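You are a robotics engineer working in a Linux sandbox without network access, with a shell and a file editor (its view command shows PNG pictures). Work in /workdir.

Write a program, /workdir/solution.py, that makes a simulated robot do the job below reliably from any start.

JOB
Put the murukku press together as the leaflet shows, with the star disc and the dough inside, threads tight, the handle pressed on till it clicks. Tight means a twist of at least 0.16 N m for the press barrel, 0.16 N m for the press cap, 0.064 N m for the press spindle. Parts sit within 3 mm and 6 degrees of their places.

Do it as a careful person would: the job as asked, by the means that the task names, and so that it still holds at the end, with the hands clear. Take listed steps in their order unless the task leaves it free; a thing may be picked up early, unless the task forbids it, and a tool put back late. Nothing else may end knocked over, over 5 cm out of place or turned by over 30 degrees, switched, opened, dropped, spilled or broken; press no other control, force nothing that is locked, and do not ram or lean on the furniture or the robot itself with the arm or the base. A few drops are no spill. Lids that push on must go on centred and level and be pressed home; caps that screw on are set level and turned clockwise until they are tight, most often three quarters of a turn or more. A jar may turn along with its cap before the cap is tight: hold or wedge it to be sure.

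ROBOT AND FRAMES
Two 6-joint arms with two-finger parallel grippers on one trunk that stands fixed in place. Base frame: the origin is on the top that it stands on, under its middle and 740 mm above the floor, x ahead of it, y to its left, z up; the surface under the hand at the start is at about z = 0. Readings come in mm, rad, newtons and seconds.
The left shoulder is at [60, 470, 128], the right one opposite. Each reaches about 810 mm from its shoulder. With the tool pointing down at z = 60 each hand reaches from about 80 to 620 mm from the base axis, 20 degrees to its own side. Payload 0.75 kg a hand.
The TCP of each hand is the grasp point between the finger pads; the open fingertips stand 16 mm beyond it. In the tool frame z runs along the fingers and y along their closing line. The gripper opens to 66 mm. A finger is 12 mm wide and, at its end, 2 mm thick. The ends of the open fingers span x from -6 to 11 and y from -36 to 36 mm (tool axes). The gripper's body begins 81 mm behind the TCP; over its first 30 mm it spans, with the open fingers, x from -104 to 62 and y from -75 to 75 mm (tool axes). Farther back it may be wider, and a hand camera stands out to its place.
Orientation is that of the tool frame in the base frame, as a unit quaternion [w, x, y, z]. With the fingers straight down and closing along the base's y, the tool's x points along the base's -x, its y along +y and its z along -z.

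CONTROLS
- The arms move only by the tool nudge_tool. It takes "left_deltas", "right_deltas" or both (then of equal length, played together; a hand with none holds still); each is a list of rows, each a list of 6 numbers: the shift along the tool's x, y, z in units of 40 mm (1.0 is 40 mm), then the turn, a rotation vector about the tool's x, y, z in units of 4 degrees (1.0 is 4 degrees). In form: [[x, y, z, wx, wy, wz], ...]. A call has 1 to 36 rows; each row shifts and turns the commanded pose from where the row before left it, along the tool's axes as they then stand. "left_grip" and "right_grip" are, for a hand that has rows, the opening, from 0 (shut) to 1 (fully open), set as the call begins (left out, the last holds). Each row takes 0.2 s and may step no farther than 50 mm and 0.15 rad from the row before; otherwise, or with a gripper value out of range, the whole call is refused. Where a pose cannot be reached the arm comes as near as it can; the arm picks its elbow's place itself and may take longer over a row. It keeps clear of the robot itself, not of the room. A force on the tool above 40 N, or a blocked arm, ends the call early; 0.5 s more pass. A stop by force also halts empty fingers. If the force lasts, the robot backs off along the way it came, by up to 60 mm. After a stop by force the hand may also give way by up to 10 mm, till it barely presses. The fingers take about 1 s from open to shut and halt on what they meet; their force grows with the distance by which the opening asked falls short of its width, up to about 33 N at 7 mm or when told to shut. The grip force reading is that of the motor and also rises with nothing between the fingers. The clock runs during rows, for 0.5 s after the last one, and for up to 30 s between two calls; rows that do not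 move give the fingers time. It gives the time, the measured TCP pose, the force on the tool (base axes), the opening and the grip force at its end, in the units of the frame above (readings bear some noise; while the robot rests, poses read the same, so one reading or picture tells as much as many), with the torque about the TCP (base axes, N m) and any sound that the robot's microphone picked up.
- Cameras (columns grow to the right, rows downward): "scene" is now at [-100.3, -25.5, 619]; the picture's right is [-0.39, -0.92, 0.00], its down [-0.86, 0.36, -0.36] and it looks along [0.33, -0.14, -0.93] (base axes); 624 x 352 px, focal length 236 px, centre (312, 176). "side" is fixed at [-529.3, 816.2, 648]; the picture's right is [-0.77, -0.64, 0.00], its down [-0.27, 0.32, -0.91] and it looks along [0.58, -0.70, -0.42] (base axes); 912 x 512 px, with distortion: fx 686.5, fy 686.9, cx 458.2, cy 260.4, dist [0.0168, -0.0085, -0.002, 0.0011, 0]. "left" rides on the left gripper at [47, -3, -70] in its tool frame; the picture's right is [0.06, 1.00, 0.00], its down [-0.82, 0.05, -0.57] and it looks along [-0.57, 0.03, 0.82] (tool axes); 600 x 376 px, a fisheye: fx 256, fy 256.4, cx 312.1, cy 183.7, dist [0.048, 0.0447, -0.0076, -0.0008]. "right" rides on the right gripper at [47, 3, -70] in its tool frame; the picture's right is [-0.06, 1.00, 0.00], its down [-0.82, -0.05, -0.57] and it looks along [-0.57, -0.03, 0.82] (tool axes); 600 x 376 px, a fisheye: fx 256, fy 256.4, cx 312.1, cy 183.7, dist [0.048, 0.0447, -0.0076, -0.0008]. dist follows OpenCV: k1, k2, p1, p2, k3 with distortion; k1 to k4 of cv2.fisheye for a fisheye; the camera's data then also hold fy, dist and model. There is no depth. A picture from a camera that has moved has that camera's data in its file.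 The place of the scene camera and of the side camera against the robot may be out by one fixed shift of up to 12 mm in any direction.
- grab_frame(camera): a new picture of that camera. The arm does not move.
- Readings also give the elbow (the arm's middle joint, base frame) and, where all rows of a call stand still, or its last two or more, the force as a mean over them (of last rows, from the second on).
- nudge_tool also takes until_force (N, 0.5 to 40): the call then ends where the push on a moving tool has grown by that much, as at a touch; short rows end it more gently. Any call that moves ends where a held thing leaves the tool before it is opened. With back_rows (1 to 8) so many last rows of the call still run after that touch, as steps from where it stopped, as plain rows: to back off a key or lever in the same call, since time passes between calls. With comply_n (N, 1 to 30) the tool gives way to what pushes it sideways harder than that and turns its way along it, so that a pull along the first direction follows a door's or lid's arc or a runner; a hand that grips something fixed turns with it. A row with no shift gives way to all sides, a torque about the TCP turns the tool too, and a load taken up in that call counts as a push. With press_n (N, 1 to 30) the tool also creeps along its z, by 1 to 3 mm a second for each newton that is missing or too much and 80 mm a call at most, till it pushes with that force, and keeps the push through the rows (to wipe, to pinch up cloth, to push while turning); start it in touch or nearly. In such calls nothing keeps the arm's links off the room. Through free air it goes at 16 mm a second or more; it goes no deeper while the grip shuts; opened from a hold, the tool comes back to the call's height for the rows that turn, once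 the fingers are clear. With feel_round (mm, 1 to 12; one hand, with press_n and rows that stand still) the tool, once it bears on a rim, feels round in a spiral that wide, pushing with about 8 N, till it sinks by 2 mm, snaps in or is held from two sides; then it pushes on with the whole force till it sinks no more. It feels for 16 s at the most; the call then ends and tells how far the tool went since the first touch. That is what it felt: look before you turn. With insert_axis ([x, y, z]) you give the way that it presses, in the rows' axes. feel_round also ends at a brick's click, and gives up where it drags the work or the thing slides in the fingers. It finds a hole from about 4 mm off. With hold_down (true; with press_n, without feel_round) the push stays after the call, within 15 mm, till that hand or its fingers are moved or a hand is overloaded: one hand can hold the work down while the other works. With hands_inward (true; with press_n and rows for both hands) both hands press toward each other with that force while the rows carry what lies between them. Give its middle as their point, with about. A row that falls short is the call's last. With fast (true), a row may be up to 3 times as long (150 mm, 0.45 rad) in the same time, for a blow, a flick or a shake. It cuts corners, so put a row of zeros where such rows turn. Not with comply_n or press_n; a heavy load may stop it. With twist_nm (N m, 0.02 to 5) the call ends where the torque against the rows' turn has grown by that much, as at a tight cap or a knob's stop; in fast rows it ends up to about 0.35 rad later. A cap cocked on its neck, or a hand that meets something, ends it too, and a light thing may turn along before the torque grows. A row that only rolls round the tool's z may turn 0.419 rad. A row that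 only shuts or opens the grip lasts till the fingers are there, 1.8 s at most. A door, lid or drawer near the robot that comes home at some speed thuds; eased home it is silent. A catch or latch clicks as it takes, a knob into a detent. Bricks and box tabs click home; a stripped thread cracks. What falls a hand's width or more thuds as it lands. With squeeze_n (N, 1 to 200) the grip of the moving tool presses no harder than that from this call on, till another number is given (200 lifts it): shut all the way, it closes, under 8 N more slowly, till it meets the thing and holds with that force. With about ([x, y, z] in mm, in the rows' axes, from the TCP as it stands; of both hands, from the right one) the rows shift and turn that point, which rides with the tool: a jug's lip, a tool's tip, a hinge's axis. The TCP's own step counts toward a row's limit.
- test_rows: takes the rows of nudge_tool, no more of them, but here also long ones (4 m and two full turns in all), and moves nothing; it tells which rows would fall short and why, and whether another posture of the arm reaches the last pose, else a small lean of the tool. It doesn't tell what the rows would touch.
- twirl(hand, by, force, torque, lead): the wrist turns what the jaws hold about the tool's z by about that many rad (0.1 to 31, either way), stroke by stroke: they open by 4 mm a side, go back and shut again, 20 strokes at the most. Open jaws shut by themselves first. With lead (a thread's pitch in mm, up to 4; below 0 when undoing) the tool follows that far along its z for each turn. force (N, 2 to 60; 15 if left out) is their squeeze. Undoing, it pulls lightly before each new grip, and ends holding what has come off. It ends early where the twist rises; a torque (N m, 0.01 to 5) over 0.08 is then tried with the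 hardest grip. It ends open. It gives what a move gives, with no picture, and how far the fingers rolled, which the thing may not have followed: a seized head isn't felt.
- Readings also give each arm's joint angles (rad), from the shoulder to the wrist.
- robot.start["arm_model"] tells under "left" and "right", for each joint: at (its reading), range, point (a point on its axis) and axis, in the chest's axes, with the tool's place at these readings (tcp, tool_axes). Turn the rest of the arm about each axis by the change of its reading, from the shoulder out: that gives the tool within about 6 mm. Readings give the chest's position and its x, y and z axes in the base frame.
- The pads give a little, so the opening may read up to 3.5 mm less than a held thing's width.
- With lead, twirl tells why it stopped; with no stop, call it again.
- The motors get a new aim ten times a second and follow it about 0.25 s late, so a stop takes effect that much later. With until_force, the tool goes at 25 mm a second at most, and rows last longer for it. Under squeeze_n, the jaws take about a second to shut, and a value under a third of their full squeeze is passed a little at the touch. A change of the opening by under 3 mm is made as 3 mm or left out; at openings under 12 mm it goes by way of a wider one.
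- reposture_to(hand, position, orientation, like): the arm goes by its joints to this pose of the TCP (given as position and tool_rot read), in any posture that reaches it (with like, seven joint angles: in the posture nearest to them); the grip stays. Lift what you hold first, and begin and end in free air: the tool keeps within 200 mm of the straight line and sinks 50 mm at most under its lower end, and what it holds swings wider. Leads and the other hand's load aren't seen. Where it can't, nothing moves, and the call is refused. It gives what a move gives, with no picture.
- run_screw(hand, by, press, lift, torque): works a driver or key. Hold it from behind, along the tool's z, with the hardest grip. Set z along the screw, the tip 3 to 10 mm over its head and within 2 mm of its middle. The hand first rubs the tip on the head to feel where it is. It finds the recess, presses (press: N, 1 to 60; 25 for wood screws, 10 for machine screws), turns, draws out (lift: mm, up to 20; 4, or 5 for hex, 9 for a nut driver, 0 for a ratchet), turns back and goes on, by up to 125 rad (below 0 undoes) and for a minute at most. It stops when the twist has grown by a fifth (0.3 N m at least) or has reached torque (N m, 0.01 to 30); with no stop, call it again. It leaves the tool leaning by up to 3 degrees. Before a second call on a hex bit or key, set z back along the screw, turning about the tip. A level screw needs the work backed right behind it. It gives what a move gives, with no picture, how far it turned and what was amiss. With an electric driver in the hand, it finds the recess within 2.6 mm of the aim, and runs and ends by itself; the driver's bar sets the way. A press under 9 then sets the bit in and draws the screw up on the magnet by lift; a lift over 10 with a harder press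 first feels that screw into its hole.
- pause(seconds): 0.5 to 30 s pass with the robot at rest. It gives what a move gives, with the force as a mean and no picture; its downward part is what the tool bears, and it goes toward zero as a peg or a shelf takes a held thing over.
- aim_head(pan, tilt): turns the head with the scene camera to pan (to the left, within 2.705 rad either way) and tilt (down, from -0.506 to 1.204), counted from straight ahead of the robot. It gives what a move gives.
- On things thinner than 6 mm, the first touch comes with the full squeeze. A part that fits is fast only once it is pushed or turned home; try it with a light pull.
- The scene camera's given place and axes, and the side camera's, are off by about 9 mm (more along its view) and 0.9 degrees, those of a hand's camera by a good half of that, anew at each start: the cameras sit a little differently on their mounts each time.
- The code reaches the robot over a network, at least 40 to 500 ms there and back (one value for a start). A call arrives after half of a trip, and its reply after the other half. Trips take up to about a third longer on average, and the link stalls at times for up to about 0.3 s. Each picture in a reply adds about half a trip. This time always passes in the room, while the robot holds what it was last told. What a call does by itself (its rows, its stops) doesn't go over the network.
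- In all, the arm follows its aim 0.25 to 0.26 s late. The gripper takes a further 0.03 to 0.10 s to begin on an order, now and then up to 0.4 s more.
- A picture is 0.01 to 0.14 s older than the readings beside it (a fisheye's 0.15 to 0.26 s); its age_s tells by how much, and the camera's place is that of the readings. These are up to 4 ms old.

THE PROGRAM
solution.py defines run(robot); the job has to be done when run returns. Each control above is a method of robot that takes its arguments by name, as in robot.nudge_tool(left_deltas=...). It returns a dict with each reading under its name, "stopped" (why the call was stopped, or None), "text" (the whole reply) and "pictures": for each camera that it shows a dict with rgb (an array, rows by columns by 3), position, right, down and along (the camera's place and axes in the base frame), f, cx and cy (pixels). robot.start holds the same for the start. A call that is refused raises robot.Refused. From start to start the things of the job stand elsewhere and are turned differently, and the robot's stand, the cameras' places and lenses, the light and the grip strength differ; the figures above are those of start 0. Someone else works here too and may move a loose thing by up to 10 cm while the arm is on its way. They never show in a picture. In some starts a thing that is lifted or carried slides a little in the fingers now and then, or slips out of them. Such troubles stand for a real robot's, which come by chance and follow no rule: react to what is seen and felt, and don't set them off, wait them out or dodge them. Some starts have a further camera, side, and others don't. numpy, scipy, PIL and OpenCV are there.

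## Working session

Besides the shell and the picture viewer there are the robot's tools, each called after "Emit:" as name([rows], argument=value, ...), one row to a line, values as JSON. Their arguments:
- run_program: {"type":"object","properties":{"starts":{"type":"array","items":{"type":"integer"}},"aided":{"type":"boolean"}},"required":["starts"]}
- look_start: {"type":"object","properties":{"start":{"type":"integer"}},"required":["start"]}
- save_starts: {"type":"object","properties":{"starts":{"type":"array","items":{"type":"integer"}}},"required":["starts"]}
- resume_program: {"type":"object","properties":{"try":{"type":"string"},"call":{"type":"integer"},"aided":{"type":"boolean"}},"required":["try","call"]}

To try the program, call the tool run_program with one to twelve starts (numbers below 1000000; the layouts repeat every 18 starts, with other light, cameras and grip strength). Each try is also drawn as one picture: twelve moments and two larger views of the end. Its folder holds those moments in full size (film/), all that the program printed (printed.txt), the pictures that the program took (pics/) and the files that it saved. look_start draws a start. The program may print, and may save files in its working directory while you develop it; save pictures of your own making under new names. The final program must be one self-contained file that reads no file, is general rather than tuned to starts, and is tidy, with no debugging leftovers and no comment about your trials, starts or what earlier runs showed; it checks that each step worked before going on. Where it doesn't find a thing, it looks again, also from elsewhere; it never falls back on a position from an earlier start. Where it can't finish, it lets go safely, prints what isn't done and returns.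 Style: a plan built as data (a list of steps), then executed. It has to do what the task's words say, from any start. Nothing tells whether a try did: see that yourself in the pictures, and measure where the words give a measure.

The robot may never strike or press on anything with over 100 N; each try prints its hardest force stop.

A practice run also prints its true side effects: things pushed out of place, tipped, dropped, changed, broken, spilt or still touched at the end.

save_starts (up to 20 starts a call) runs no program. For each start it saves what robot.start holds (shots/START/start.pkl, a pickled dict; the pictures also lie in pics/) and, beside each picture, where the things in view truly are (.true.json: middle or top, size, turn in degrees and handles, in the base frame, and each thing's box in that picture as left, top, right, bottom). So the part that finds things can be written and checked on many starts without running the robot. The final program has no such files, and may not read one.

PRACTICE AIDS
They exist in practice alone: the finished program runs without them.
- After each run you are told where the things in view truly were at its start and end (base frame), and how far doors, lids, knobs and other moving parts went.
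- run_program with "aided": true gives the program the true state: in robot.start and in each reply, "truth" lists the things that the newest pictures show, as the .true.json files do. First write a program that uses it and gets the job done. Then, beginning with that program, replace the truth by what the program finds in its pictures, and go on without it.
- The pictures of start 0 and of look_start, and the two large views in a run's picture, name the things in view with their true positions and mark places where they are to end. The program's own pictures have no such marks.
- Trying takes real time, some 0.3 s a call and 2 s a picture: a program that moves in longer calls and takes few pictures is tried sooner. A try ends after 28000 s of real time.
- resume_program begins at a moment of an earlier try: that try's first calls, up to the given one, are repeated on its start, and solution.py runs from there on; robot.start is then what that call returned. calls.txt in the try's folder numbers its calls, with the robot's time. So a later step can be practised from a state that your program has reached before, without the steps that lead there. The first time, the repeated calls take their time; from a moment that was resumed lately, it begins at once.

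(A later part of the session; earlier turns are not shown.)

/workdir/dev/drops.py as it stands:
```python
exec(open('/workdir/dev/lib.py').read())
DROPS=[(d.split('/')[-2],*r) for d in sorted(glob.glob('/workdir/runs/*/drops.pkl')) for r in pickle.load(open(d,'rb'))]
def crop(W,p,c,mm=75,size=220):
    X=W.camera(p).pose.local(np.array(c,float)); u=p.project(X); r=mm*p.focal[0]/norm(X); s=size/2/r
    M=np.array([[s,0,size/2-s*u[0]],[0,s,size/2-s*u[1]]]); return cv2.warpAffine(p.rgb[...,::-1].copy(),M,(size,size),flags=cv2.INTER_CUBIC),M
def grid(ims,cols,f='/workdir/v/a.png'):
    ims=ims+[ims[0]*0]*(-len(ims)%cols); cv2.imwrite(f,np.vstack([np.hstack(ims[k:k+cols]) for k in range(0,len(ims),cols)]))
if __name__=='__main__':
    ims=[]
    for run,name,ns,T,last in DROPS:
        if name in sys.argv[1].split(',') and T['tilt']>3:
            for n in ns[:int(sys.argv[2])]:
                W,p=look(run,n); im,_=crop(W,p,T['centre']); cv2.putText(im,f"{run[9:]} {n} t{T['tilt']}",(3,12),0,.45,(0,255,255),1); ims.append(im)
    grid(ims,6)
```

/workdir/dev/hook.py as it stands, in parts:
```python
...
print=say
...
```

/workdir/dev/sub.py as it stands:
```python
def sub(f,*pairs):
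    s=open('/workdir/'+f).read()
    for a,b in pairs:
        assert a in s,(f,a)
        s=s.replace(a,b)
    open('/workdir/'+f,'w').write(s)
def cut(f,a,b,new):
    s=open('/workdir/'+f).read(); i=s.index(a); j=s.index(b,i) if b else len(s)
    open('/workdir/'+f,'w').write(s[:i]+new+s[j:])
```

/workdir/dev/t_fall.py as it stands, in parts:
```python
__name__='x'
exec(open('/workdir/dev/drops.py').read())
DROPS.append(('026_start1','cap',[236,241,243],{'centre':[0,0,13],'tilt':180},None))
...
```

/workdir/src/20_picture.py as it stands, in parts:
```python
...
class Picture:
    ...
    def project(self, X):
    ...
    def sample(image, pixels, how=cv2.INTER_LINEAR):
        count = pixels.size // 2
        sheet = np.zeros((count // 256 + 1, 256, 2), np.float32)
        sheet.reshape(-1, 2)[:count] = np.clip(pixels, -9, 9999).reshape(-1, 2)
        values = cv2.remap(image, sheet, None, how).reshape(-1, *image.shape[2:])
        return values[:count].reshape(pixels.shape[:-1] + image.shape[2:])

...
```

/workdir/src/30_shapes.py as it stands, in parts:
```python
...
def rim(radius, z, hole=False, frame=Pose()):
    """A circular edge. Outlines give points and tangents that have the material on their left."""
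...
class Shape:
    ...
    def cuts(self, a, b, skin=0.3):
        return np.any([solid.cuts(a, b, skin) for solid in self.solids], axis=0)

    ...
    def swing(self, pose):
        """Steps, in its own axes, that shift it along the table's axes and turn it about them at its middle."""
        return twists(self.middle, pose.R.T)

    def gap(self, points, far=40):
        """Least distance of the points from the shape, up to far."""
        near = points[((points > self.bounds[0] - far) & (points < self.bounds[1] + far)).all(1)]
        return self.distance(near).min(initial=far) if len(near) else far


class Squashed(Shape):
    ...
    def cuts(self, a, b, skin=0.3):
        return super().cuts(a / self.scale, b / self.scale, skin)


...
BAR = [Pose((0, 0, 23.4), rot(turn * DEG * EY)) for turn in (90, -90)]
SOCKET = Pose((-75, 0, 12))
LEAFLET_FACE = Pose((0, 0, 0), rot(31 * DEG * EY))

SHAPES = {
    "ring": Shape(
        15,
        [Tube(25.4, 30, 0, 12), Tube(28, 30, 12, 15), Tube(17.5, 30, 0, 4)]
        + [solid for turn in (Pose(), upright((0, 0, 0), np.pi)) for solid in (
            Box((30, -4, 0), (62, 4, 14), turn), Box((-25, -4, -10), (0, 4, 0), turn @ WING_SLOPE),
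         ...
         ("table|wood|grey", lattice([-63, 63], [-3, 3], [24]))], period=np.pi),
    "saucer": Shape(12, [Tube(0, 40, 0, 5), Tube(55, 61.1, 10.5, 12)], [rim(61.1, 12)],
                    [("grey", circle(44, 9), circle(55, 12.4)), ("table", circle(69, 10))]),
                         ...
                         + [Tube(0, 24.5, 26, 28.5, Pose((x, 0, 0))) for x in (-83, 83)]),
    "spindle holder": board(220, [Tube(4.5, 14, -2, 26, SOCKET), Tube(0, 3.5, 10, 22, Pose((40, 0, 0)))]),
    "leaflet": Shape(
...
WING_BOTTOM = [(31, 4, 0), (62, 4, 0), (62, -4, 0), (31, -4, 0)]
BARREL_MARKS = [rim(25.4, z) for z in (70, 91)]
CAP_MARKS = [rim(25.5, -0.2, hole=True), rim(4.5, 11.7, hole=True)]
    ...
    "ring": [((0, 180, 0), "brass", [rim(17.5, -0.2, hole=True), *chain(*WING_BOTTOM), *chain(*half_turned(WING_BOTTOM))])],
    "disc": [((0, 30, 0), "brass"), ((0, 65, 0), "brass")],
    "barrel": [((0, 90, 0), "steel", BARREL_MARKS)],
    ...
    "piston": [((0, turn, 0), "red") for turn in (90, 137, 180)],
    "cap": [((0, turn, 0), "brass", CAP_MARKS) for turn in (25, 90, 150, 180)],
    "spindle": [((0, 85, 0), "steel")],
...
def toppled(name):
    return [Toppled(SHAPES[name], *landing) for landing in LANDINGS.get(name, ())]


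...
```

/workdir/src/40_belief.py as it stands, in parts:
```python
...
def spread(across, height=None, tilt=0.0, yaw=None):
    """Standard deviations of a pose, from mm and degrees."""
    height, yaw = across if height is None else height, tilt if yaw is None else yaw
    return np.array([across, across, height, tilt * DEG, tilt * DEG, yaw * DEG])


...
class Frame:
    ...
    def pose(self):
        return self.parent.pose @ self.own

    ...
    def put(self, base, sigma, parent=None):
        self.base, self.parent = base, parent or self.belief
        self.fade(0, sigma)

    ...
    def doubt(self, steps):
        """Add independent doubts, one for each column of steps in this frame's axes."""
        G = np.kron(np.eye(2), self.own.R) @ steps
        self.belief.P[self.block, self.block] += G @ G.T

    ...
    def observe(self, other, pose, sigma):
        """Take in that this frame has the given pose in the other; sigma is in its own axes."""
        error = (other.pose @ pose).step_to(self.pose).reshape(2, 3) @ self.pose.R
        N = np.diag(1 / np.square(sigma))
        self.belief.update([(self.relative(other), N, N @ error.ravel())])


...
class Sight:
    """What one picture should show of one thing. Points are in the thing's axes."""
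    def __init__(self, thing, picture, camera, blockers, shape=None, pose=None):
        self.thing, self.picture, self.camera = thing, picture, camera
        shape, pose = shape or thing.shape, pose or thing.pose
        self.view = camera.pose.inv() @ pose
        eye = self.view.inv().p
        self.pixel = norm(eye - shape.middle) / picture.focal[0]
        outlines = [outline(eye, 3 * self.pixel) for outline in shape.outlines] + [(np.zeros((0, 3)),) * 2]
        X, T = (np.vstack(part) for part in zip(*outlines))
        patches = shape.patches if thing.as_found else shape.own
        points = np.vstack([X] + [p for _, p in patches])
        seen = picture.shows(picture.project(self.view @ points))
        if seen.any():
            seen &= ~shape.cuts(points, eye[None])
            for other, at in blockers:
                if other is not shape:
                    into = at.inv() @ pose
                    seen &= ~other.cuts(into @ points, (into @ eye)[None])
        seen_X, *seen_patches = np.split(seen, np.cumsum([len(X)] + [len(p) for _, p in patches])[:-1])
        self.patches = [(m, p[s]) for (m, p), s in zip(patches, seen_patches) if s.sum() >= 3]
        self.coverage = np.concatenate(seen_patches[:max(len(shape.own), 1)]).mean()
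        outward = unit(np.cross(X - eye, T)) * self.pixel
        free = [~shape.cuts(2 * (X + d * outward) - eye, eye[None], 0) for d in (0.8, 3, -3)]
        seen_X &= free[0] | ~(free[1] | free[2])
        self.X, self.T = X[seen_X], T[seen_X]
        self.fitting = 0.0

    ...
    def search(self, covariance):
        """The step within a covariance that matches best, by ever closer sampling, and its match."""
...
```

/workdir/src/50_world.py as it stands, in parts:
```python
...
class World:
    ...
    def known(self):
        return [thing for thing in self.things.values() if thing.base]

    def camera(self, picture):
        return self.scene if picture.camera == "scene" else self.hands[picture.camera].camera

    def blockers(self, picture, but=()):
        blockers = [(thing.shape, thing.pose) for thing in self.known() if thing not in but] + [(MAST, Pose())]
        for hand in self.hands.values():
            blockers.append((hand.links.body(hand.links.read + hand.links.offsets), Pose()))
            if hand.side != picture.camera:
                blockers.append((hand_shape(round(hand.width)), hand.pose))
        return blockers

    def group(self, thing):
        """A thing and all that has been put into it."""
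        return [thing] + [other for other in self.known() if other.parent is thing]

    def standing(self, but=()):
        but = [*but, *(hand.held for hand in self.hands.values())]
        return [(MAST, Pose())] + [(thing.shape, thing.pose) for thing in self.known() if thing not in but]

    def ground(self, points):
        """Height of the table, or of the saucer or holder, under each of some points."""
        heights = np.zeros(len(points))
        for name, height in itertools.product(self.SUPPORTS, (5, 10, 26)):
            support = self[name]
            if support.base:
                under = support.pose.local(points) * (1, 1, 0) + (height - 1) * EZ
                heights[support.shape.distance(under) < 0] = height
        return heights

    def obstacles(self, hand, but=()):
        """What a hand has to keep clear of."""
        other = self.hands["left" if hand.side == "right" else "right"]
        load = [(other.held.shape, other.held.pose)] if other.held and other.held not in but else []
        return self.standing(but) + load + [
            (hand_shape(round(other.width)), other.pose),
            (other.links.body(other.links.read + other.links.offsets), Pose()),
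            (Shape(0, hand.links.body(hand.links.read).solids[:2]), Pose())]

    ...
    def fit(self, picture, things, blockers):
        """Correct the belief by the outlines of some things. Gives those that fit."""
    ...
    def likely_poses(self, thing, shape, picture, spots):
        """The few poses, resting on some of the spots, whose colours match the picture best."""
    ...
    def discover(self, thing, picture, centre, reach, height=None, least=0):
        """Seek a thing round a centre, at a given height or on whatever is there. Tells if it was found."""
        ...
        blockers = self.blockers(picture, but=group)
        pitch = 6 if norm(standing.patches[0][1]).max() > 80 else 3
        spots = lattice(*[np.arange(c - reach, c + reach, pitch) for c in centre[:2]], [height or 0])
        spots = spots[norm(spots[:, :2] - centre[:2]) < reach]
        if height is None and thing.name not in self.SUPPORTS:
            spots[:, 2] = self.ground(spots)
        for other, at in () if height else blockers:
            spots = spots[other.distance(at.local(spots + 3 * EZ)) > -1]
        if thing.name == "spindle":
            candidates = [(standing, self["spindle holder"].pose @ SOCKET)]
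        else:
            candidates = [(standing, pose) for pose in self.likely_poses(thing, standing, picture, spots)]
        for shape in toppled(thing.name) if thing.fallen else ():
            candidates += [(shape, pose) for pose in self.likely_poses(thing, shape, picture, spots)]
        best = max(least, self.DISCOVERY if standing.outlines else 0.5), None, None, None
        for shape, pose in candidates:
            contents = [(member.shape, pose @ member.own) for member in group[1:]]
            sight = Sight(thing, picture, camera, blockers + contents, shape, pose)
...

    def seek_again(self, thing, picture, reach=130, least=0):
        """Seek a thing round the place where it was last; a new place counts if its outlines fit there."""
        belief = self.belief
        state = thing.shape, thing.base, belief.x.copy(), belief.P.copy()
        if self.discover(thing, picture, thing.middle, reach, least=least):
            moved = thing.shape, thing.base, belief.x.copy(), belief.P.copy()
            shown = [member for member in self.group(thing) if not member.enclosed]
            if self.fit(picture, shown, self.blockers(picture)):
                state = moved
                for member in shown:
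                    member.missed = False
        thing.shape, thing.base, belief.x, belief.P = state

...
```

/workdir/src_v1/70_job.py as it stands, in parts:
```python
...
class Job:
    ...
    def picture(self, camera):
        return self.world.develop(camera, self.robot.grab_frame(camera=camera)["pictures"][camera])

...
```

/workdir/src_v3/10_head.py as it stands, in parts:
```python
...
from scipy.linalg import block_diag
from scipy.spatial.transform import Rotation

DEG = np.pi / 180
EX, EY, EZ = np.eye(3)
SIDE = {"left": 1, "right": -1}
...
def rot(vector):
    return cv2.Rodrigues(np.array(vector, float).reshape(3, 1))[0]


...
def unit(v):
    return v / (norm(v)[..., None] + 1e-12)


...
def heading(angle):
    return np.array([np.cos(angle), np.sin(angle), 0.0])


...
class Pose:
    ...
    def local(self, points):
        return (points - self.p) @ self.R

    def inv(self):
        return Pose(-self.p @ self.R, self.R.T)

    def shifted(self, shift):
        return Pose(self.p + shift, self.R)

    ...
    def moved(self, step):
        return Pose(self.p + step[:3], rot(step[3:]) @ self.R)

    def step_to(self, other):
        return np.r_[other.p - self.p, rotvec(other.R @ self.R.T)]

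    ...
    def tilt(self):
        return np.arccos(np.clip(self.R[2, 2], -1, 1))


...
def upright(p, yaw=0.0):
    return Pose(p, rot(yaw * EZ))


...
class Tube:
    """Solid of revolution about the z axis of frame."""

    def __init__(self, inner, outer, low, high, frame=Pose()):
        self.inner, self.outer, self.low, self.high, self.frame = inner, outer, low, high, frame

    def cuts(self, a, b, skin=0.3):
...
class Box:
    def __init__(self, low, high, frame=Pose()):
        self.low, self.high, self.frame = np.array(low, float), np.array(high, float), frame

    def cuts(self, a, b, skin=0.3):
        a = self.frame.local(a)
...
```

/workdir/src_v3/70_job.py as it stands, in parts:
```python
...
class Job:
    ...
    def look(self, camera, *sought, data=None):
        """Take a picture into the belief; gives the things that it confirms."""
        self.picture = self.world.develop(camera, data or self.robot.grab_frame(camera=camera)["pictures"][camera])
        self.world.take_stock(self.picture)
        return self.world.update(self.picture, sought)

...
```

View /workdir/v/a.png

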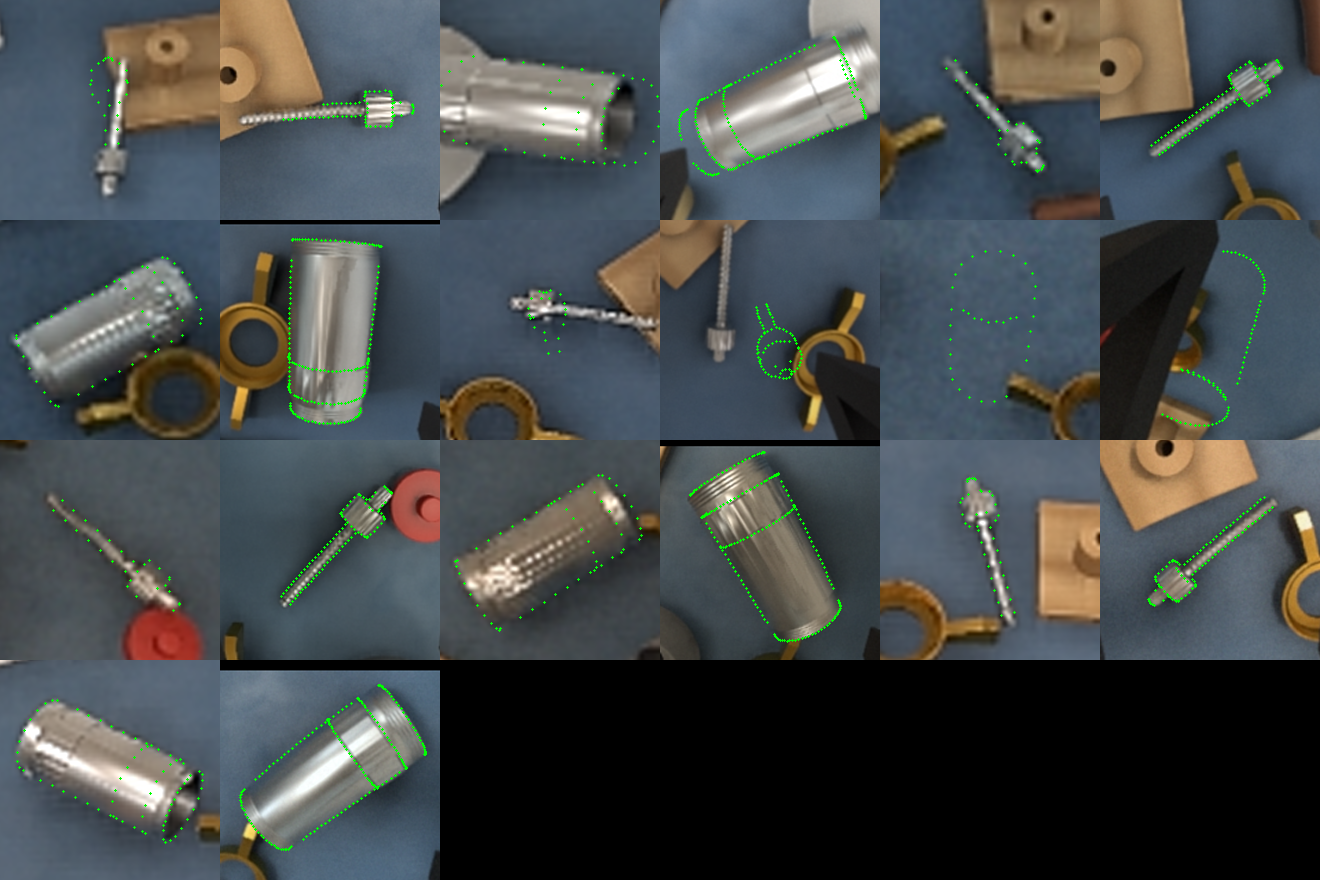

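```bash
cd /workdir && cat > dev/t_bar.py <<'E'
__name__='x'
exec(open('/workdir/dev/drops.py').read())
ims=[]
for run,name,ns,T,last in DROPS:
    if name!='barrel' or T['tilt']!=90: continue
    n=ns[1]; W,p=look(run,n); t=W[name]; t.shape=SHAPES[name]; t.put(upright(np.r_[T['centre'][:2],0]),spread(6,6,3)); t.as_found=t.missed=t.fallen=True
    W.fit(p,[x for x in W.known() if x is not t and x.shape.outlines],W.blockers(p,[t]))
    W.DISCOVERY=0.9; sh=SHAPES[name]; W.seek_again(t,p,15); W.fit(p,[t],W.blockers(p)); print(t.middle,T['centre'],t.pose.tilt/DEG)
    cam=W.camera(p).pose; e=t.pose.local(cam.p); a=np.arctan2(e[1],e[0]); ppm=5
    z=np.arange(-10,115,1/ppm)[None]; y=np.arange(-32,32,1/ppm)[:,None]; d=np.hypot(*e[:2]); x=np.sqrt(np.maximum(25**2-y*y,(25*25/d)**2))
    X=(x+0*z)[...,None]*heading(a)+(y+0*z)[...,None]*heading(a+np.pi/2)+(z+0*y)[...,None]*EZ
    im=p.sample(p.rgb[...,::-1].copy(),p.project(cam.local(t.pose@X)),cv2.INTER_CUBIC).copy()
    for k in range(0,110,10): im[::8,(k+10)*ppm]=(0,255,0); cv2.putText(im,str(k),((k+10)*ppm,12),0,.4,(0,255,255),1)
    for k in (-25,25): im[(k+32)*ppm,::8]=(0,255,0)
    ims.append(im)
grid(ims,2)
E
OMP_NUM_THREADS=1 python3 dev/t_bar.py
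```

```text
[207.9 -28.7  22.3] [206.0, -30.0, 25.0] 90.04393677697558
[215.  206.   52.5] [215.0, 206.0, 25.0] 0.0
[104.9  98.3  24.9] [103.0, 96.0, 25.0] 89.9618226371785
[224.4  70.2  24. ] [224.0, 68.0, 25.0] 89.91019809545678
```

View /workdir/v/a.png

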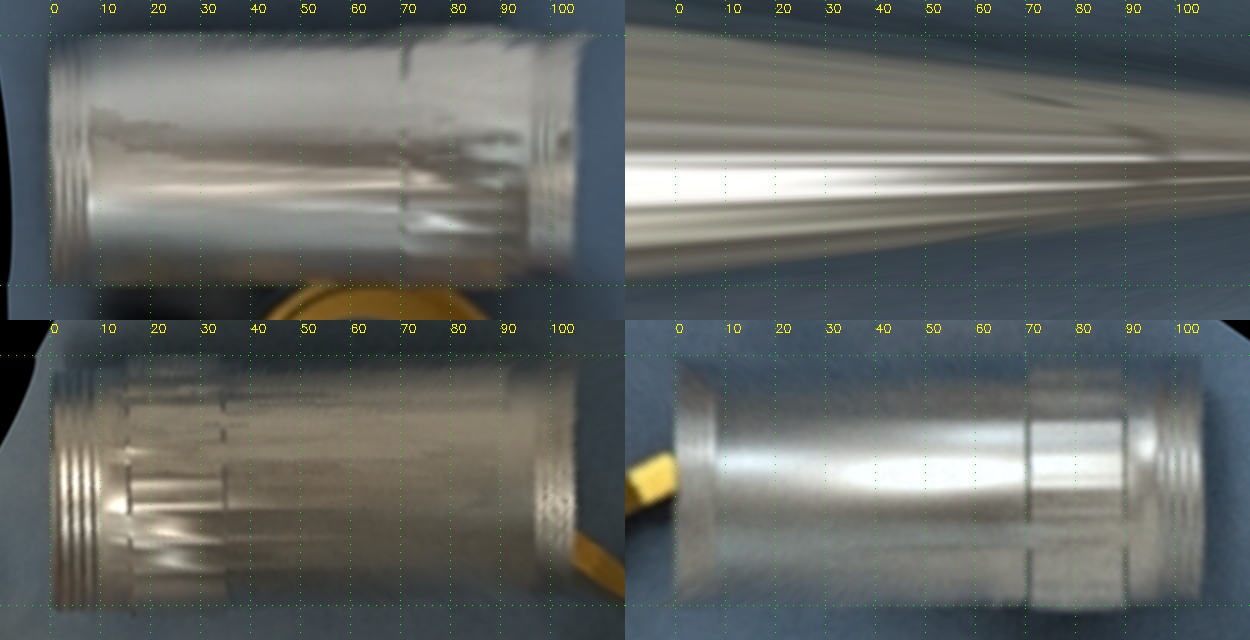

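```bash
cd /workdir && python3 - <<'E'
exec(open('dev/sub.py').read())
sub('src/10_head.py',("from scipy.spatial","from scipy.optimize import linprog\nfrom scipy.spatial"))
sub('src/30_shapes.py',("BARREL_MARKS = [rim(25.4, z) for z in (70, 91)]","BARREL_MARKS = [rim(25.1, 7.5), rim(24.5, 97)]"),
('''    "disc": [((0, 30, 0), "brass"), ((0, 65, 0), "brass")],''','''    "disc": [((0, 70, 0), "brass")],'''),
("for turn in (25, 90, 150, 180)]","for turn in (90, 150, 180)]"))
sub('src/40_belief.py',('''            seen &= ~shape.cuts(points, eye[None])
''','''            seen &= ~shape.cuts(points, eye[None])
            # What lies round a toppled thing tells nothing where another thing shows behind it.
            beyond = np.concatenate([np.zeros(len(X))] + [np.full(len(p), 60 * m.startswith("~")) for m, p in patches])
            points = points + beyond[:, None] * unit(points - eye)
'''))
cut('src/50_world.py','        if thing.name == "spindle":\n            candidates','    def seek_again','''        candidates = [(shape, pose) for shape in [standing] + (toppled(thing.name) if thing.fallen else [])
                      if shape is not SHAPES["spindle"] for pose in self.likely_poses(thing, shape, picture, spots)]
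        if thing.name == "spindle":
            candidates.append((standing, self["spindle holder"].pose @ SOCKET))
        best = max(least, self.DISCOVERY if standing.outlines else 0.5), None, None, None
        for shape, pose in candidates:
            play = (3, 0.2) if height is None and pose.p[2] > shape.rest.p[2] else (0.3, 0.2)
            if shape is SHAPES["spindle"]:
                play = (0.5, 2.5)
            elif thing.fallen and (leaning := self.leaning(thing, shape, pose)):
                pose, play = leaning, (4, 7)
            contents = [(member.shape, pose @ member.own) for member in group[1:]]
            sight = Sight(thing, picture, camera, blockers + contents, shape, pose)
            if sight.coverage > 0.3 and sight.patches:
                root = shape.swing(pose) * spread(5, max(play[0], 1), play[1], 6 * bool(shape.period))
                step, match = sight.search(root @ root.T)
                match -= 0.4 * (1 - sight.coverage) * thing.fallen
                if match > best[0]:
                    found = pose @ Pose().moved(step)
                    best = match, shape, found if play[1] > 1 else Pose((*found.p[:2], pose.p[2]), found.R), play
        _, shape, pose, play = best
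        if shape is None:
            return False
        if thing.base and shape.period == np.pi:
            pose = pose @ upright((0, 0, 0), np.pi * round((thing.pose.yaw - pose.yaw) / np.pi))
        thing.shape = shape
        thing.put(pose, np.zeros(6))
        thing.doubt(shape.swing(pose) * spread(40, *play, 10 * bool(shape.period)))
        thing.observe(camera, camera.pose.inv() @ pose, spread(4, 50, 30, 3) if shape is standing else spread(8, 8, 10))
        return True

    def leaning(self, thing, shape, pose):
        """The pose that a thing would settle into if it leans on or touches another one, else None."""
        middle, points = pose @ shape.middle, pose @ shape.surface
        levers = np.c_[(points - middle)[:, :2], np.ones(len(points))]
        x, y, rise = linprog(EZ, -levers, points[:, 2] - self.ground(points), bounds=[(-0.4, 0.4)] * 2 + [(None, None)]).x
        near = min(other.gap(at.local(points + (max(rise, 0) + 4) * EZ)) for other, at in self.standing(self.group(thing)))
        if np.ptp(self.ground(points[points[:, 2] < points[:, 2].min() + 8])) > 0:
            return Pose(middle + rise * EZ, rot((y, -x, 0))) @ pose.shifted(-middle)
        return pose if near < 3.5 else None

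''')
E
OMP_NUM_THREADS=1 python3 dev/t_fall.py barrel,spindle,disc,cap,ring -t
```

```text
0 spindle T95 ok e22,41 t3 85:1.72c10/1.34c10* | ok e6,-8 t86 85:1.44c10*/1.40c10* | ok e7,-9 t88 85:1.44c10*/1.42c10* 2s
0 barrel T82 ok e21,-7 t107 0:1.11c10/0.98c7,90:1.30c10/1.29c10 | ok e9,-19 t83 90:1.25c9*/1.23c9* | ok e8,-15 t99 90:1.24c9*/1.23c9* 3s
0 disc T22 ok e4,-17 t19 0:1.75c10*/1.73c9*,70:1.54c9*/1.53c9 | ok e4,-1 t23 0:1.85c10*/1.52c8,70:1.60c9*/1.55c9* | ok e4,0 t23 0:1.87c10*/1.86c10*,70:1.80c10*/1.48c9* 3s
11 spindle T84 ok e2,-1 t87 85:1.32c10*/1.18c8 | ok e1,1 t84 85:1.62c10*/1.15c9* | ok e1,-2 t81 85:1.57c10*/1.43c9 3s
11 cap T20 ok e0,-9 t180 0:1.53c9*/1.52c9*,90:1.29c9/1.28c10,150:1.52c10*/1.50c10*,180:1.60c10*/1.54c9* | ok e3,-9 t180 0:1.58c10*/1.58c10*,90:1.11c9/1.09c9,150:1.55c9*/1.53c10*,180:1.66c10*/1.63c10* | ok e3,-9 t180 0:1.54c10*/1.52c10*,90:1.21c10*/1.18c9*,150:1.50c10*/1.47c9*,180:1.57c10*/1.56c10* 6s
11 barrel T90 ok e1,0 t90 0:1.20c8/0.96c7,90:1.39c10*/1.34c9* | ok e1,-0 t90 90:1.54c10*/1.50c10* | ok e1,-0 t90 0:1.19c7/1.11c7,90:1.48c10*/1.47c9* 3s
11 disc T16 ok e4,-4 t22 0:1.67c9*/1.67c9*,70:1.55c9*/1.40c9 | ok e2,1 t18 0:1.82c9*/1.81c9*,70:1.52c8*/1.37c10 | ok e2,1 t17 0:1.80c9*/1.80c9*,70:1.35c8*/1.29c8* 3s
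3 spindle T94 ok e240,-1 t90 85:1.71c9/1.41c9 | NO e240,-1 t90  | NO e240,-1 t90  2s
5 barrel T90 ok e1,-3 t90 90:1.20c9*/1.17c9* | ok e1,-2 t91 90:1.25c9*/1.17c9* | ok e1,-0 t90 90:1.21c9*/1.19c9* 3s
8 spindle T84 ok e1,0 t80 85:1.39c10*/1.17c8 | ok e1,-2 t85 85:1.57c10*/1.07c8* | ok e2,-3 t81 85:1.50c10*/1.40c10* 3s
8 barrel T90 ok e2,-1 t95 90:1.37c10*/1.36c10* | ok e1,-0 t90 90:1.34c10*/1.33c10* | ok e1,-0 t90 90:1.34c10*/1.31c9* 3s
8 disc T73 ok e104,1 t76 0:1.41c8/1.41c8,70:1.41c9/1.41c9 | NO e104,1 t76 0:1.57c9/1.35c9,70:1.23c9/1.21c9 | NO e104,1 t76 0:1.54c10/1.43c7,70:1.21c9/1.10c9 2s
8 ring T180 ok e2,4 t180 0:1.28c7*/1.27c7*,180:1.63c9*/1.58c9* | ok e1,4 t180 0:1.76c9*/1.64c9*,180:1.84c10*/1.65c9* | ok e2,4 t180 0:1.25c5*/1.03c7*,180:1.83c10*/1.57c9* 4s
9 spindle T84 ok e1,-1 t85 85:1.40c9*/1.21c8 | ok e1,-1 t85 85:1.53c10*/1.42c10* | ok e1,-1 t85 85:1.39c10*/1.38c10* 2s
9 barrel T90 ok e3,5 t90 90:1.41c10*/1.39c10* | ok e2,-0 t90 0:1.17c9/1.08c9,90:1.33c10*/1.30c10* | ok e2,-0 t90 90:1.34c10*/1.32c10* 3s
1 cap T180 ok e5,-2 t180 0:1.65c10*/1.65c10*,90:1.22c9/1.01c8,150:1.76c10*/1.73c10*,180:1.81c10*/1.81c10* | ok e6,-0 t175 0:1.63c10*/1.60c10*,150:1.78c10*/1.72c10*,180:1.82c10*/1.80c10* | ok e5,-2 t180 0:1.43c9*/1.42c9*,90:1.10c9/1.03c8,150:1.63c10*/1.61c10*,180:1.71c10*/1.70c10* 6s
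```

View /workdir/v/a.png

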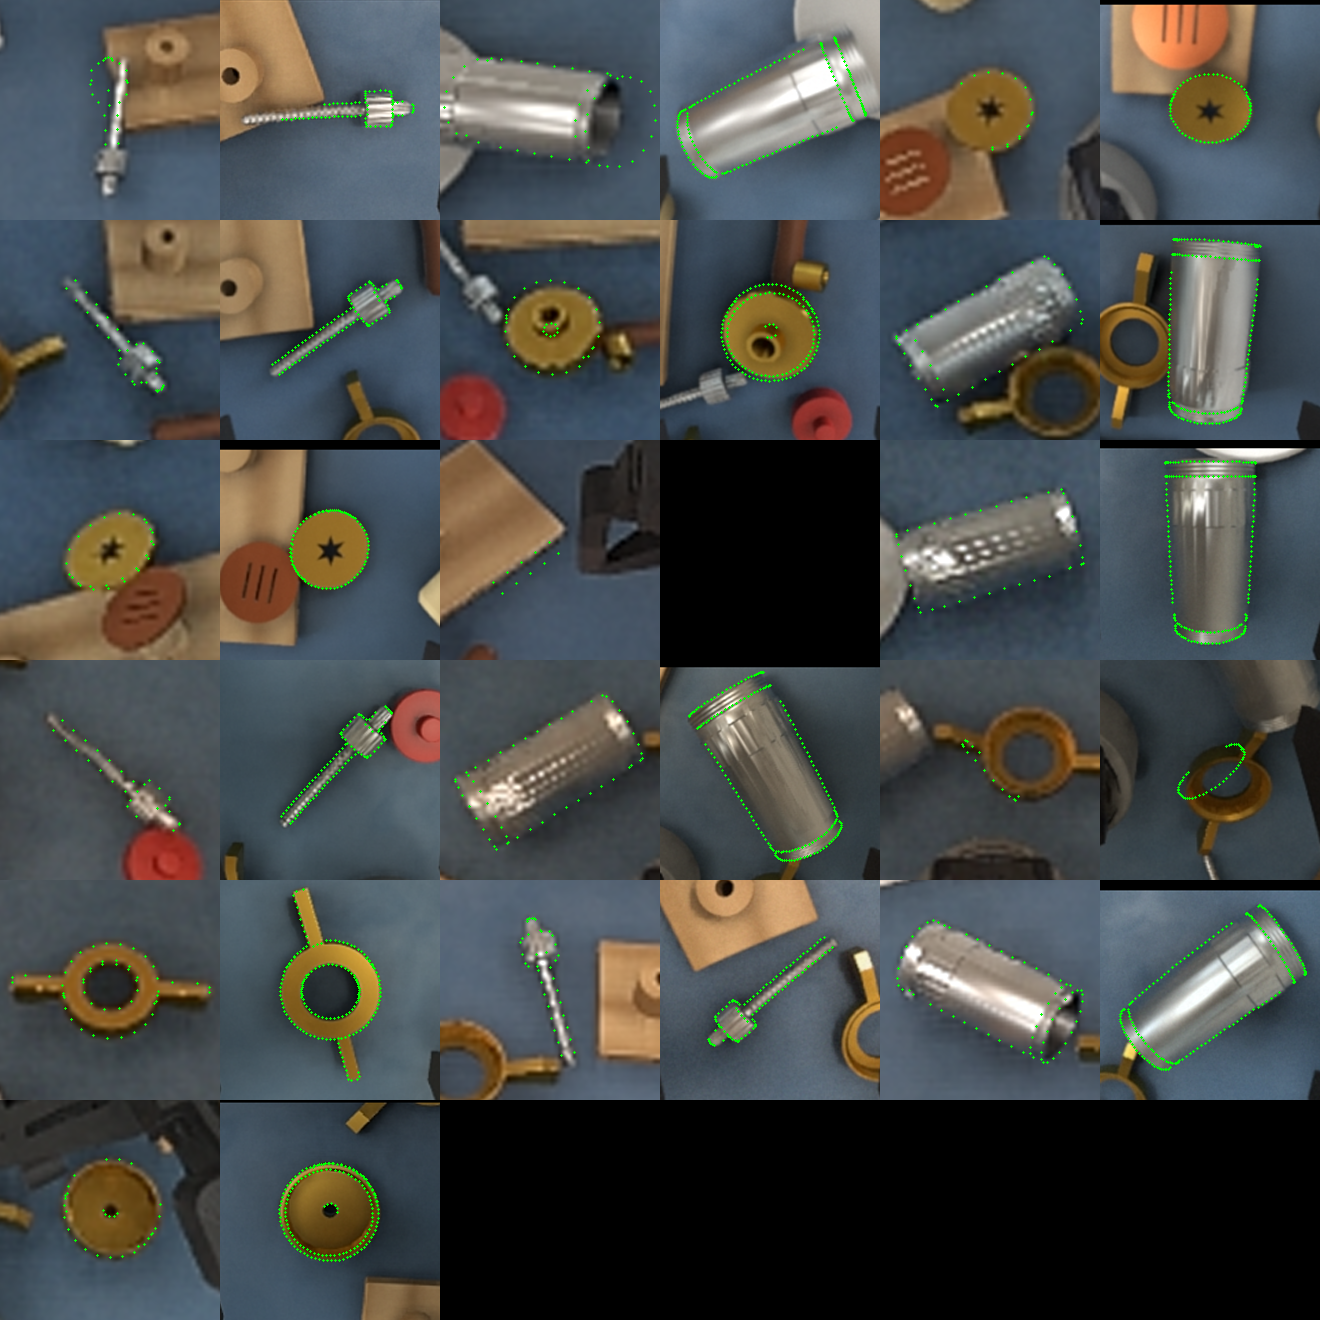

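```bash
cd /workdir && python3 - <<'E'
exec(open('dev/sub.py').read())
sub('src/30_shapes.py',("[Tube(0, 40, 0, 5), Tube(55, 61.1, 10.5, 12)]","[Tube(0, 44, 0, 5), Tube(44, 54, 7, 8.5), Tube(54, 61.1, 10.5, 12)]"))
cut('src/50_world.py','        for name, height in itertools.product(self.SUPPORTS','    def obstacles','''        for support in (self[name] for name in self.SUPPORTS if self[name].base):
            feet = support.pose.local(points) * (1, 1, 0)
            for solid in support.shape.solids:
                if solid is not PEG:
                    under = solid.cuts(feet, feet + 50 * EZ, 0)
                    heights[under] = np.maximum(heights[under], solid.top)
        return heights

''')
sub('src/30_shapes.py',("Tube(0, 3.5, 10, 22, Pose((40, 0, 0)))]","PEG]"),("SOCKET = Pose((-75, 0, 12))\n","SOCKET = Pose((-75, 0, 12))\nPEG = Tube(0, 3.5, 10, 22, Pose((40, 0, 0)))\n"))
sub('src/10_head.py',("inner, outer, low, high, frame\n","inner, outer, low, high, frame\n        self.top = frame.p[2] + high\n"),("np.array(high, float), frame\n","np.array(high, float), frame\n        self.top = frame.p[2] + high[2]\n"))
cut('src/40_belief.py',"            # What lies round a toppled","        seen_X, *seen","""            # What lies round a toppled thing tells nothing where another thing shows behind it.
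            around = np.concatenate([np.zeros(len(X), bool)] + [np.full(len(p), m.startswith("~")) for m, p in patches])
            for other, at in blockers:
                if other is not shape:
                    into = at.inv() @ pose
                    ends, start = into @ points, (into @ eye)[None]
                    seen &= ~other.cuts(ends, start, 5 if thing.fallen else 0.3)
                    if around.any():
                        seen &= ~(around & other.cuts(ends + 60 * unit(ends - start), start))
""")
cut('src/50_world.py','        candidates = [(shape, pose) for shape in [standing]','        _, shape, pose, play = best','''        shapes = [standing] + (toppled(thing.name) if thing.fallen else [])
        if thing.name == "spindle":
            # It stands nowhere but in its socket, and is too thin to be found from afar.
            shapes = shapes[1:] if picture.camera in SIDE else []
        candidates = [(shape, pose) for shape in shapes for pose in self.likely_poses(thing, shape, picture, spots)]
        if thing.name == "spindle":
            candidates.append((standing, self["spindle holder"].pose @ SOCKET))
        best = max(least, self.DISCOVERY if standing.outlines else 0.5), None, None, None
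        for shape, pose in candidates:
            match, pose, play = self.try_out(thing, shape, pose, picture, blockers)
            if thing.fallen and match > best[0] - 0.25:
                match, pose, play = self.try_out(thing, shape, pose, picture, blockers)
            if match > best[0]:
                best = match, shape, pose, play
''')
cut('src/50_world.py','    def leaning(','    def seek_again','''    def try_out(self, thing, shape, pose, picture, blockers):
        """Match a thing near a pose. Gives the match, the best pose, and the doubt of its height and tilt."""
        play = (3, 0.2) if thing.base and pose.p[2] > shape.rest.p[2] + 1 else (0.3, 0.2)
        if shape is SHAPES["spindle"]:
            play = (0.5, 2.5)
        elif thing.fallen:
            pose, leaning = self.settled(thing, shape, pose)
            play = (3, 6) if leaning else play
        contents = [(member.shape, pose @ member.own) for member in self.group(thing)[1:]]
        sight = Sight(thing, picture, self.camera(picture), blockers + contents, shape, pose)
        if sight.coverage < 0.3 or not sight.patches:
            return 0, pose, play
        root = shape.swing(pose) * spread(5, max(play[0], 1), play[1], 6 * bool(shape.period))
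        step, match = sight.search(root @ root.T)
        found = pose @ Pose().moved(step)
        if play[1] < 1:
            found = Pose((*found.p[:2], pose.p[2]), rot((found.step_to(pose)[3:]) * (1, 1, 0)) @ found.R)
        return match - 0.4 * (1 - sight.coverage) * thing.fallen, found, play

    def settled(self, thing, shape, pose):
        """How a thing would come to rest from a pose, and whether it then leans on or touches another."""
        middle, points = pose @ shape.middle, pose @ shape.surface
        ground = self.ground(points)
        if np.ptp(ground[points[:, 2] < points[:, 2].min() + 12]) > 0:
            levers = np.c_[(points - middle)[:, :2], np.ones(len(points))]
            x, y, rise = linprog(EZ, -levers, points[:, 2] - ground, bounds=[(-0.4, 0.4)] * 2 + [(None, None)]).x
            return Pose(middle + rise * EZ, rot((y, -x, 0))) @ pose.shifted(-middle), True
        others = self.standing(self.group(thing))
        return pose, min(other.gap(at.local(points + 4 * EZ)) for other, at in others) < 3.5

''')
E
OMP_NUM_THREADS=1 python3 dev/t_fall.py barrel,spindle,disc -t | cut -c1-250;  OMP_NUM_THREADS=1 python3 dev/t_fall.py cap,ring,piston,handle | sed -E 's/c[0-9]+//g; s#/[0-9.]+\*?##g'
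```

```text
0 spindle T95 ok e22,41 t3  | ok e6,-9 t88 85:1.46c10*/1.43c10* | ok e6,-6 t87 85:1.46c10*/1.44c10* 3s
0 barrel T82 ok e7,-3 t90 90:1.35c10*/1.33c10* | ok e3,-3 t97 90:1.33c10/1.33c10* | ok e3,-3 t97 90:1.33c10*/1.31c10* 4s
0 disc T22 ok e3,-9 t23 0:1.73c10*/1.72c10*,70:1.59c9/1.58c8* | ok e4,-1 t23 0:1.86c10*/1.84c10*,70:1.83c10*/1.78c10* | ok e4,-0 t20 0:1.86c10*/1.85c10*,70:1.82c10*/1.76c10* 3s
11 spindle T84 ok e20,38 t3  | ok e1,-1 t85 85:1.62c10*/1.62c10* | ok e1,-1 t85 85:1.58c10*/1.57c10* 2s
11 barrel T90 ok e1,-1 t91 0:1.26c9/1.13c8,90:1.41c9*/1.36c10* | ok e1,-1 t88 0:1.13c9/1.05c8,90:1.53c10*/1.50c10* | ok e1,-0 t90 0:1.18c7/1.15c7,90:1.49c10*/1.49c10* 4s
11 disc T16 ok e2,1 t20 0:1.66c9*/1.66c9*,70:1.55c9*/1.49c8* | ok e3,5 t25 0:1.81c9*/1.80c9*,70:1.34c10/1.13c8 | ok e2,0 t17 0:1.81c9*/1.80c9*,70:1.25c8*/1.09c8* 3s
3 spindle T94 ok e32,35 t6  | NO e32,35 t6 85:1.54c10*/1.54c10* | ok e3,-3 t90 85:1.50c10*/1.50c10* 2s
5 barrel T90 ok e1,-1 t93 90:1.27c9*/1.25c10* | ok e2,-0 t88 90:1.31c10*/1.27c10* | ok e2,-2 t86 90:1.28c9*/1.26c9* 4s
8 spindle T84 NO e162,42 t0  | NO e162,42 t0 85:1.55c10*/1.52c10* | NO e162,42 t0 85:1.22c8/1.14c8 2s
8 barrel T90 ok e2,-1 t91 90:1.37c10*/1.36c10* | ok e1,-3 t93 90:1.37c10*/1.35c10* | ok e2,-4 t95 90:1.35c10*/1.35c10* 4s
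8 disc T73 ok e157,-3 t71 0:1.28c6/1.27c6,70:1.42c9/1.39c9 | ok e157,-4 t69 0:1.25c8/1.23c8,70:1.24c10/1.16c9 | ok e167,-25 t22 0:1.30c8/1.29c7,70:1.26c9/1.20c9 3s
9 spindle T84 ok e27,46 t3  | ok e1,-3 t75 85:1.52c10*/1.49c10* | ok e1,-4 t71 85:1.44c10*/1.42c10* 2s
9 barrel T90 ok e3,3 t90 90:1.40c10*/1.40c10* | ok e2,-0 t90 90:1.33c10*/1.31c10* | ok e2,-2 t93 90:1.38c10*/1.34c10* 4s
0 handle T0 NO e35,-12 t0 90:1.14* | ok e2,1 t13 0:1.59*,90:1.15* | ok e1,-0 t14 0:1.57*,90:1.10* 4s
0 piston T0 ok e9,-1 t180 0:1.71*,90:1.36*,137:1.87*,180:1.91* | ok e6,-12 t176 0:1.83*,90:1.20*,137:1.63*,180:1.84* | ok e5,-0 t0 0:1.82*,90:1.33*,137:1.57*,180:1.73* 7s
0 cap T0 ok e5,-0 t0 0:1.76*,90:1.28,150:1.62*,180:1.76* | ok e5,-0 t0 0:1.74*,90:1.12*,150:1.53*,180:1.67* | ok e6,-0 t0 0:1.86*,90:1.19,150:1.51*,180:1.61* 7s
0 ring T0 ok e9,4 t180 0:1.54*,180:1.64* | ok e4,-4 t0 0:1.90*,180:1.81* | ok e4,-4 t0 0:1.86*,180:1.66* 4s
11 handle T90 ok e1,-0 t90 0:1.44*,90:1.56* | ok e1,-0 t90 0:1.62*,90:1.75* | ok e1,-0 t90 0:1.50*,90:1.77* 5s
11 piston T0 ok e5,-1 t180 0:1.62*,90:1.34*,137:1.87*,180:1.90* | ok e4,-1 t180 0:1.80*,90:1.21*,137:1.63*,180:1.85* | ok e1,-0 t0 0:1.79*,90:1.33*,137:1.57*,180:1.76* 7s
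11 cap T20 ok e1,-9 t180 0:1.53*,90:1.30,150:1.52*,180:1.61* | ok e3,-9 t180 0:1.60*,90:1.10,150:1.55*,180:1.67* | ok e3,-9 t180 0:1.55*,90:1.22*,150:1.50*,180:1.59* 8s
11 ring T0 ok e5,4 t180 0:1.45*,180:1.51* | ok e1,-4 t0 0:1.79*,180:1.66* | ok e1,-4 t0 0:1.80*,180:1.57* 4s
3 handle T90 ok e5,-0 t90 0:1.53*,90:1.57* | ok e5,-0 t90 0:1.44*,90:1.72* | ok e5,-0 t90 0:1.35*,90:1.70* 6s
3 piston T0 ok e5,-1 t180 0:1.78*,90:1.33*,137:1.83*,180:1.92* | ok e3,-11 t177 0:1.83*,90:1.19*,137:1.63*,180:1.83* | ok e3,-0 t0 0:1.83*,90:1.24*,137:1.56*,180:1.74* 7s
3 cap T0 ok e3,-0 t0 0:1.72*,90:1.28,150:1.53*,180:1.73* | ok e3,-0 t0 0:1.82*,90:1.21,150:1.64*,180:1.77* | ok e3,-0 t0 0:1.76*,90:1.20,150:1.50*,180:1.63* 7s
3 ring T0 ok e6,4 t180 0:1.62*,180:1.64* | ok e6,4 t180 0:1.85*,180:1.76* | ok e3,-4 t0 0:1.84*,180:1.47* 4s
5 handle T90 ok e3,-1 t89 0:1.26,90:1.49* | ok e4,-0 t90 0:1.36*,90:1.61* | ok e3,-0 t85 0:1.25*,90:1.60* 5s
5 piston T0 ok e7,-1 t180 0:1.68*,90:1.38*,137:1.85*,180:1.88* | ok e1,-7 t172 0:1.83*,90:1.22*,137:1.55*,180:1.89* | ok e2,-3 t1 0:1.82*,90:1.27*,137:1.66*,180:1.63* 7s
5 cap T0 ok e6,-0 t180 0:1.67*,90:1.18,150:1.52*,180:1.70* | ok e3,-0 t0 0:1.79*,90:1.21,150:1.52*,180:1.67* | ok e3,-0 t0 0:1.80*,90:1.22,150:1.45*,180:1.52* 7s
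5 ring T0 ok e7,4 t180 0:1.36*,180:1.46* | ok e2,-4 t0 0:1.80*,180:1.69* | ok e2,-4 t0 0:1.77*,180:1.53* 4s
8 handle T0 ok e2,-3 t7 0:1.30*,90:1.22* | ok e1,-2 t4 0:1.48*,90:1.20* | ok e1,-2 t2 0:1.51*,90:1.23* 4s
8 piston T0 ok e4,-2 t175 0:1.62*,90:1.47*,137:1.70*,180:1.89* | ok e3,-12 t172 0:1.84*,90:1.33*,137:1.66*,180:1.90* | ok e2,-12 t179 0:1.73*,90:1.47*,137:1.70*,180:1.83* 7s
8 cap T0 ok e1,-0 t0 0:1.72*,90:1.25,150:1.64*,180:1.72* | ok e2,-0 t0 0:1.74*,90:1.13,150:1.53*,180:1.64* | ok e2,-0 t0 0:1.81*,90:1.20,150:1.46*,180:1.56* 7s
8 ring T180 ok e2,4 t180 0:1.28*,180:1.64* | ok e1,4 t180 0:1.76*,180:1.86* | ok e2,4 t180 0:1.30*,180:1.86* 4s
9 handle T0 ok e2,-5 t5 0:1.40*,90:1.30* | ok e1,-1 t8 0:1.61*,90:1.15* | ok e1,-0 t9 0:1.58*,90:1.13* 4s
9 piston T0 ok e6,-1 t180 0:1.78*,90:1.36*,137:1.85*,180:1.92* | ok e3,-11 t175 0:1.80*,90:1.26*,137:1.64*,180:1.86* | ok e1,-0 t0 0:1.83*,90:1.34*,137:1.58*,180:1.77* 7s
9 cap T0 ok e2,-0 t0 0:1.78*,90:1.33,150:1.67*,180:1.78* | ok e2,-0 t0 0:1.68*,90:1.28,150:1.53*,180:1.63* | ok e2,-0 t0 0:1.81*,90:1.25,150:1.52*,180:1.59* 7s
9 ring T0 ok e8,4 t180 0:1.56*,180:1.59* | ok e1,-4 t0 0:1.86*,180:1.78* | ok e1,-4 t0 0:1.86*,180:1.44* 4s
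1 cap T180 ok e5,-2 t180 0:1.66*,90:1.20,150:1.78*,180:1.83* | ok e6,-2 t180 0:1.63*,150:1.79*,180:1.81* | ok e5,-2 t180 0:1.45*,90:1.18*,150:1.63*,180:1.71* 9s
```

```bash
cd /workdir && cat > dev/t_sp.py <<'E'
__name__='x'
exec(open('/workdir/dev/drops.py').read())
ims=[]
for run,name,ns,T,last in DROPS:
    if name!='spindle': continue
    n=ns[2]; W,p=look(run,n); t=W[name]; t.shape=SHAPES[name]; t.put(upright(np.r_[T['centre'][:2],0]),spread(6,6,3)); t.as_found=t.missed=t.fallen=True
    W.fit(p,[x for x in W.known() if x is not t and x.shape.outlines],W.blockers(p,[t]))
    W.discover(t,p,T['centre'],60); a=t.middle-T['centre'],t.pose.tilt/DEG
    ss=[]; _e=Sight.edge_evidence
    def e2(s,r): ss.append(s); return _e(s,r)
    Sight.edge_evidence=e2; f=W.fit(p,[t],W.blockers(p)); Sight.edge_evidence=_e
    print(run,a,bool(f),ss[-1].fitting if ss else None,t.middle-T['centre'],t.pose.tilt/DEG,T['tilt'])
    cam=W.camera(p).pose; e=t.pose.local(cam.p); a=np.arctan2(e[1],e[0]); ppm=5
    z=np.arange(-10,115,1/ppm)[None]; y=np.arange(-16,16,1/ppm)[:,None]
    X=(y+0*z)[...,None]*heading(a+np.pi/2)+(z+0*y)[...,None]*EZ
    im=p.sample(p.rgb[...,::-1].copy(),p.project(cam.local(t.pose@X)),cv2.INTER_CUBIC).copy()
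    for k in range(0,110,10): im[::8,(k+10)*ppm]=(0,255,0); cv2.putText(im,str(k),((k+10)*ppm,12),0,.4,(0,255,255),1)
    for k in (-4,4,-11,11): im[(k+16)*ppm,::8]=(0,255,0)
    ims.append(im)
grid(ims,2)
E
OMP_NUM_THREADS=1 python3 dev/t_sp.py
```

```text
027_start0 (array([-1.3,  5.4, -5.6]), np.float64(83.56807941860293)) True 0.48070604 [-1.7  5.  -5.6] 85.2090929479443 95
027_start11 (array([ 2.6,  2.2, -0.7]), np.float64(85.0034108251234)) True 0.5029324 [ 3.   1.6 -0.7] 84.97987659839244 84
027_start3 (array([ 1.1, -1.8, -3.4]), np.float64(89.09316897512936)) True 0.4385476 [ 1.6 -1.6 -3.3] 89.35642803046552 94
027_start8 (array([ 1.9,  2.3, -3.3]), np.float64(86.56708569562196)) True 0.45976302 [ 0.7  2.  -4.2] 80.89766601235279 84
027_start9 (array([ 2.4,  1.6, -0.7]), np.float64(85.00001287776216)) True 0.6107848 [ 1.1  1.2 -0.6] 84.96617928897365 84
```

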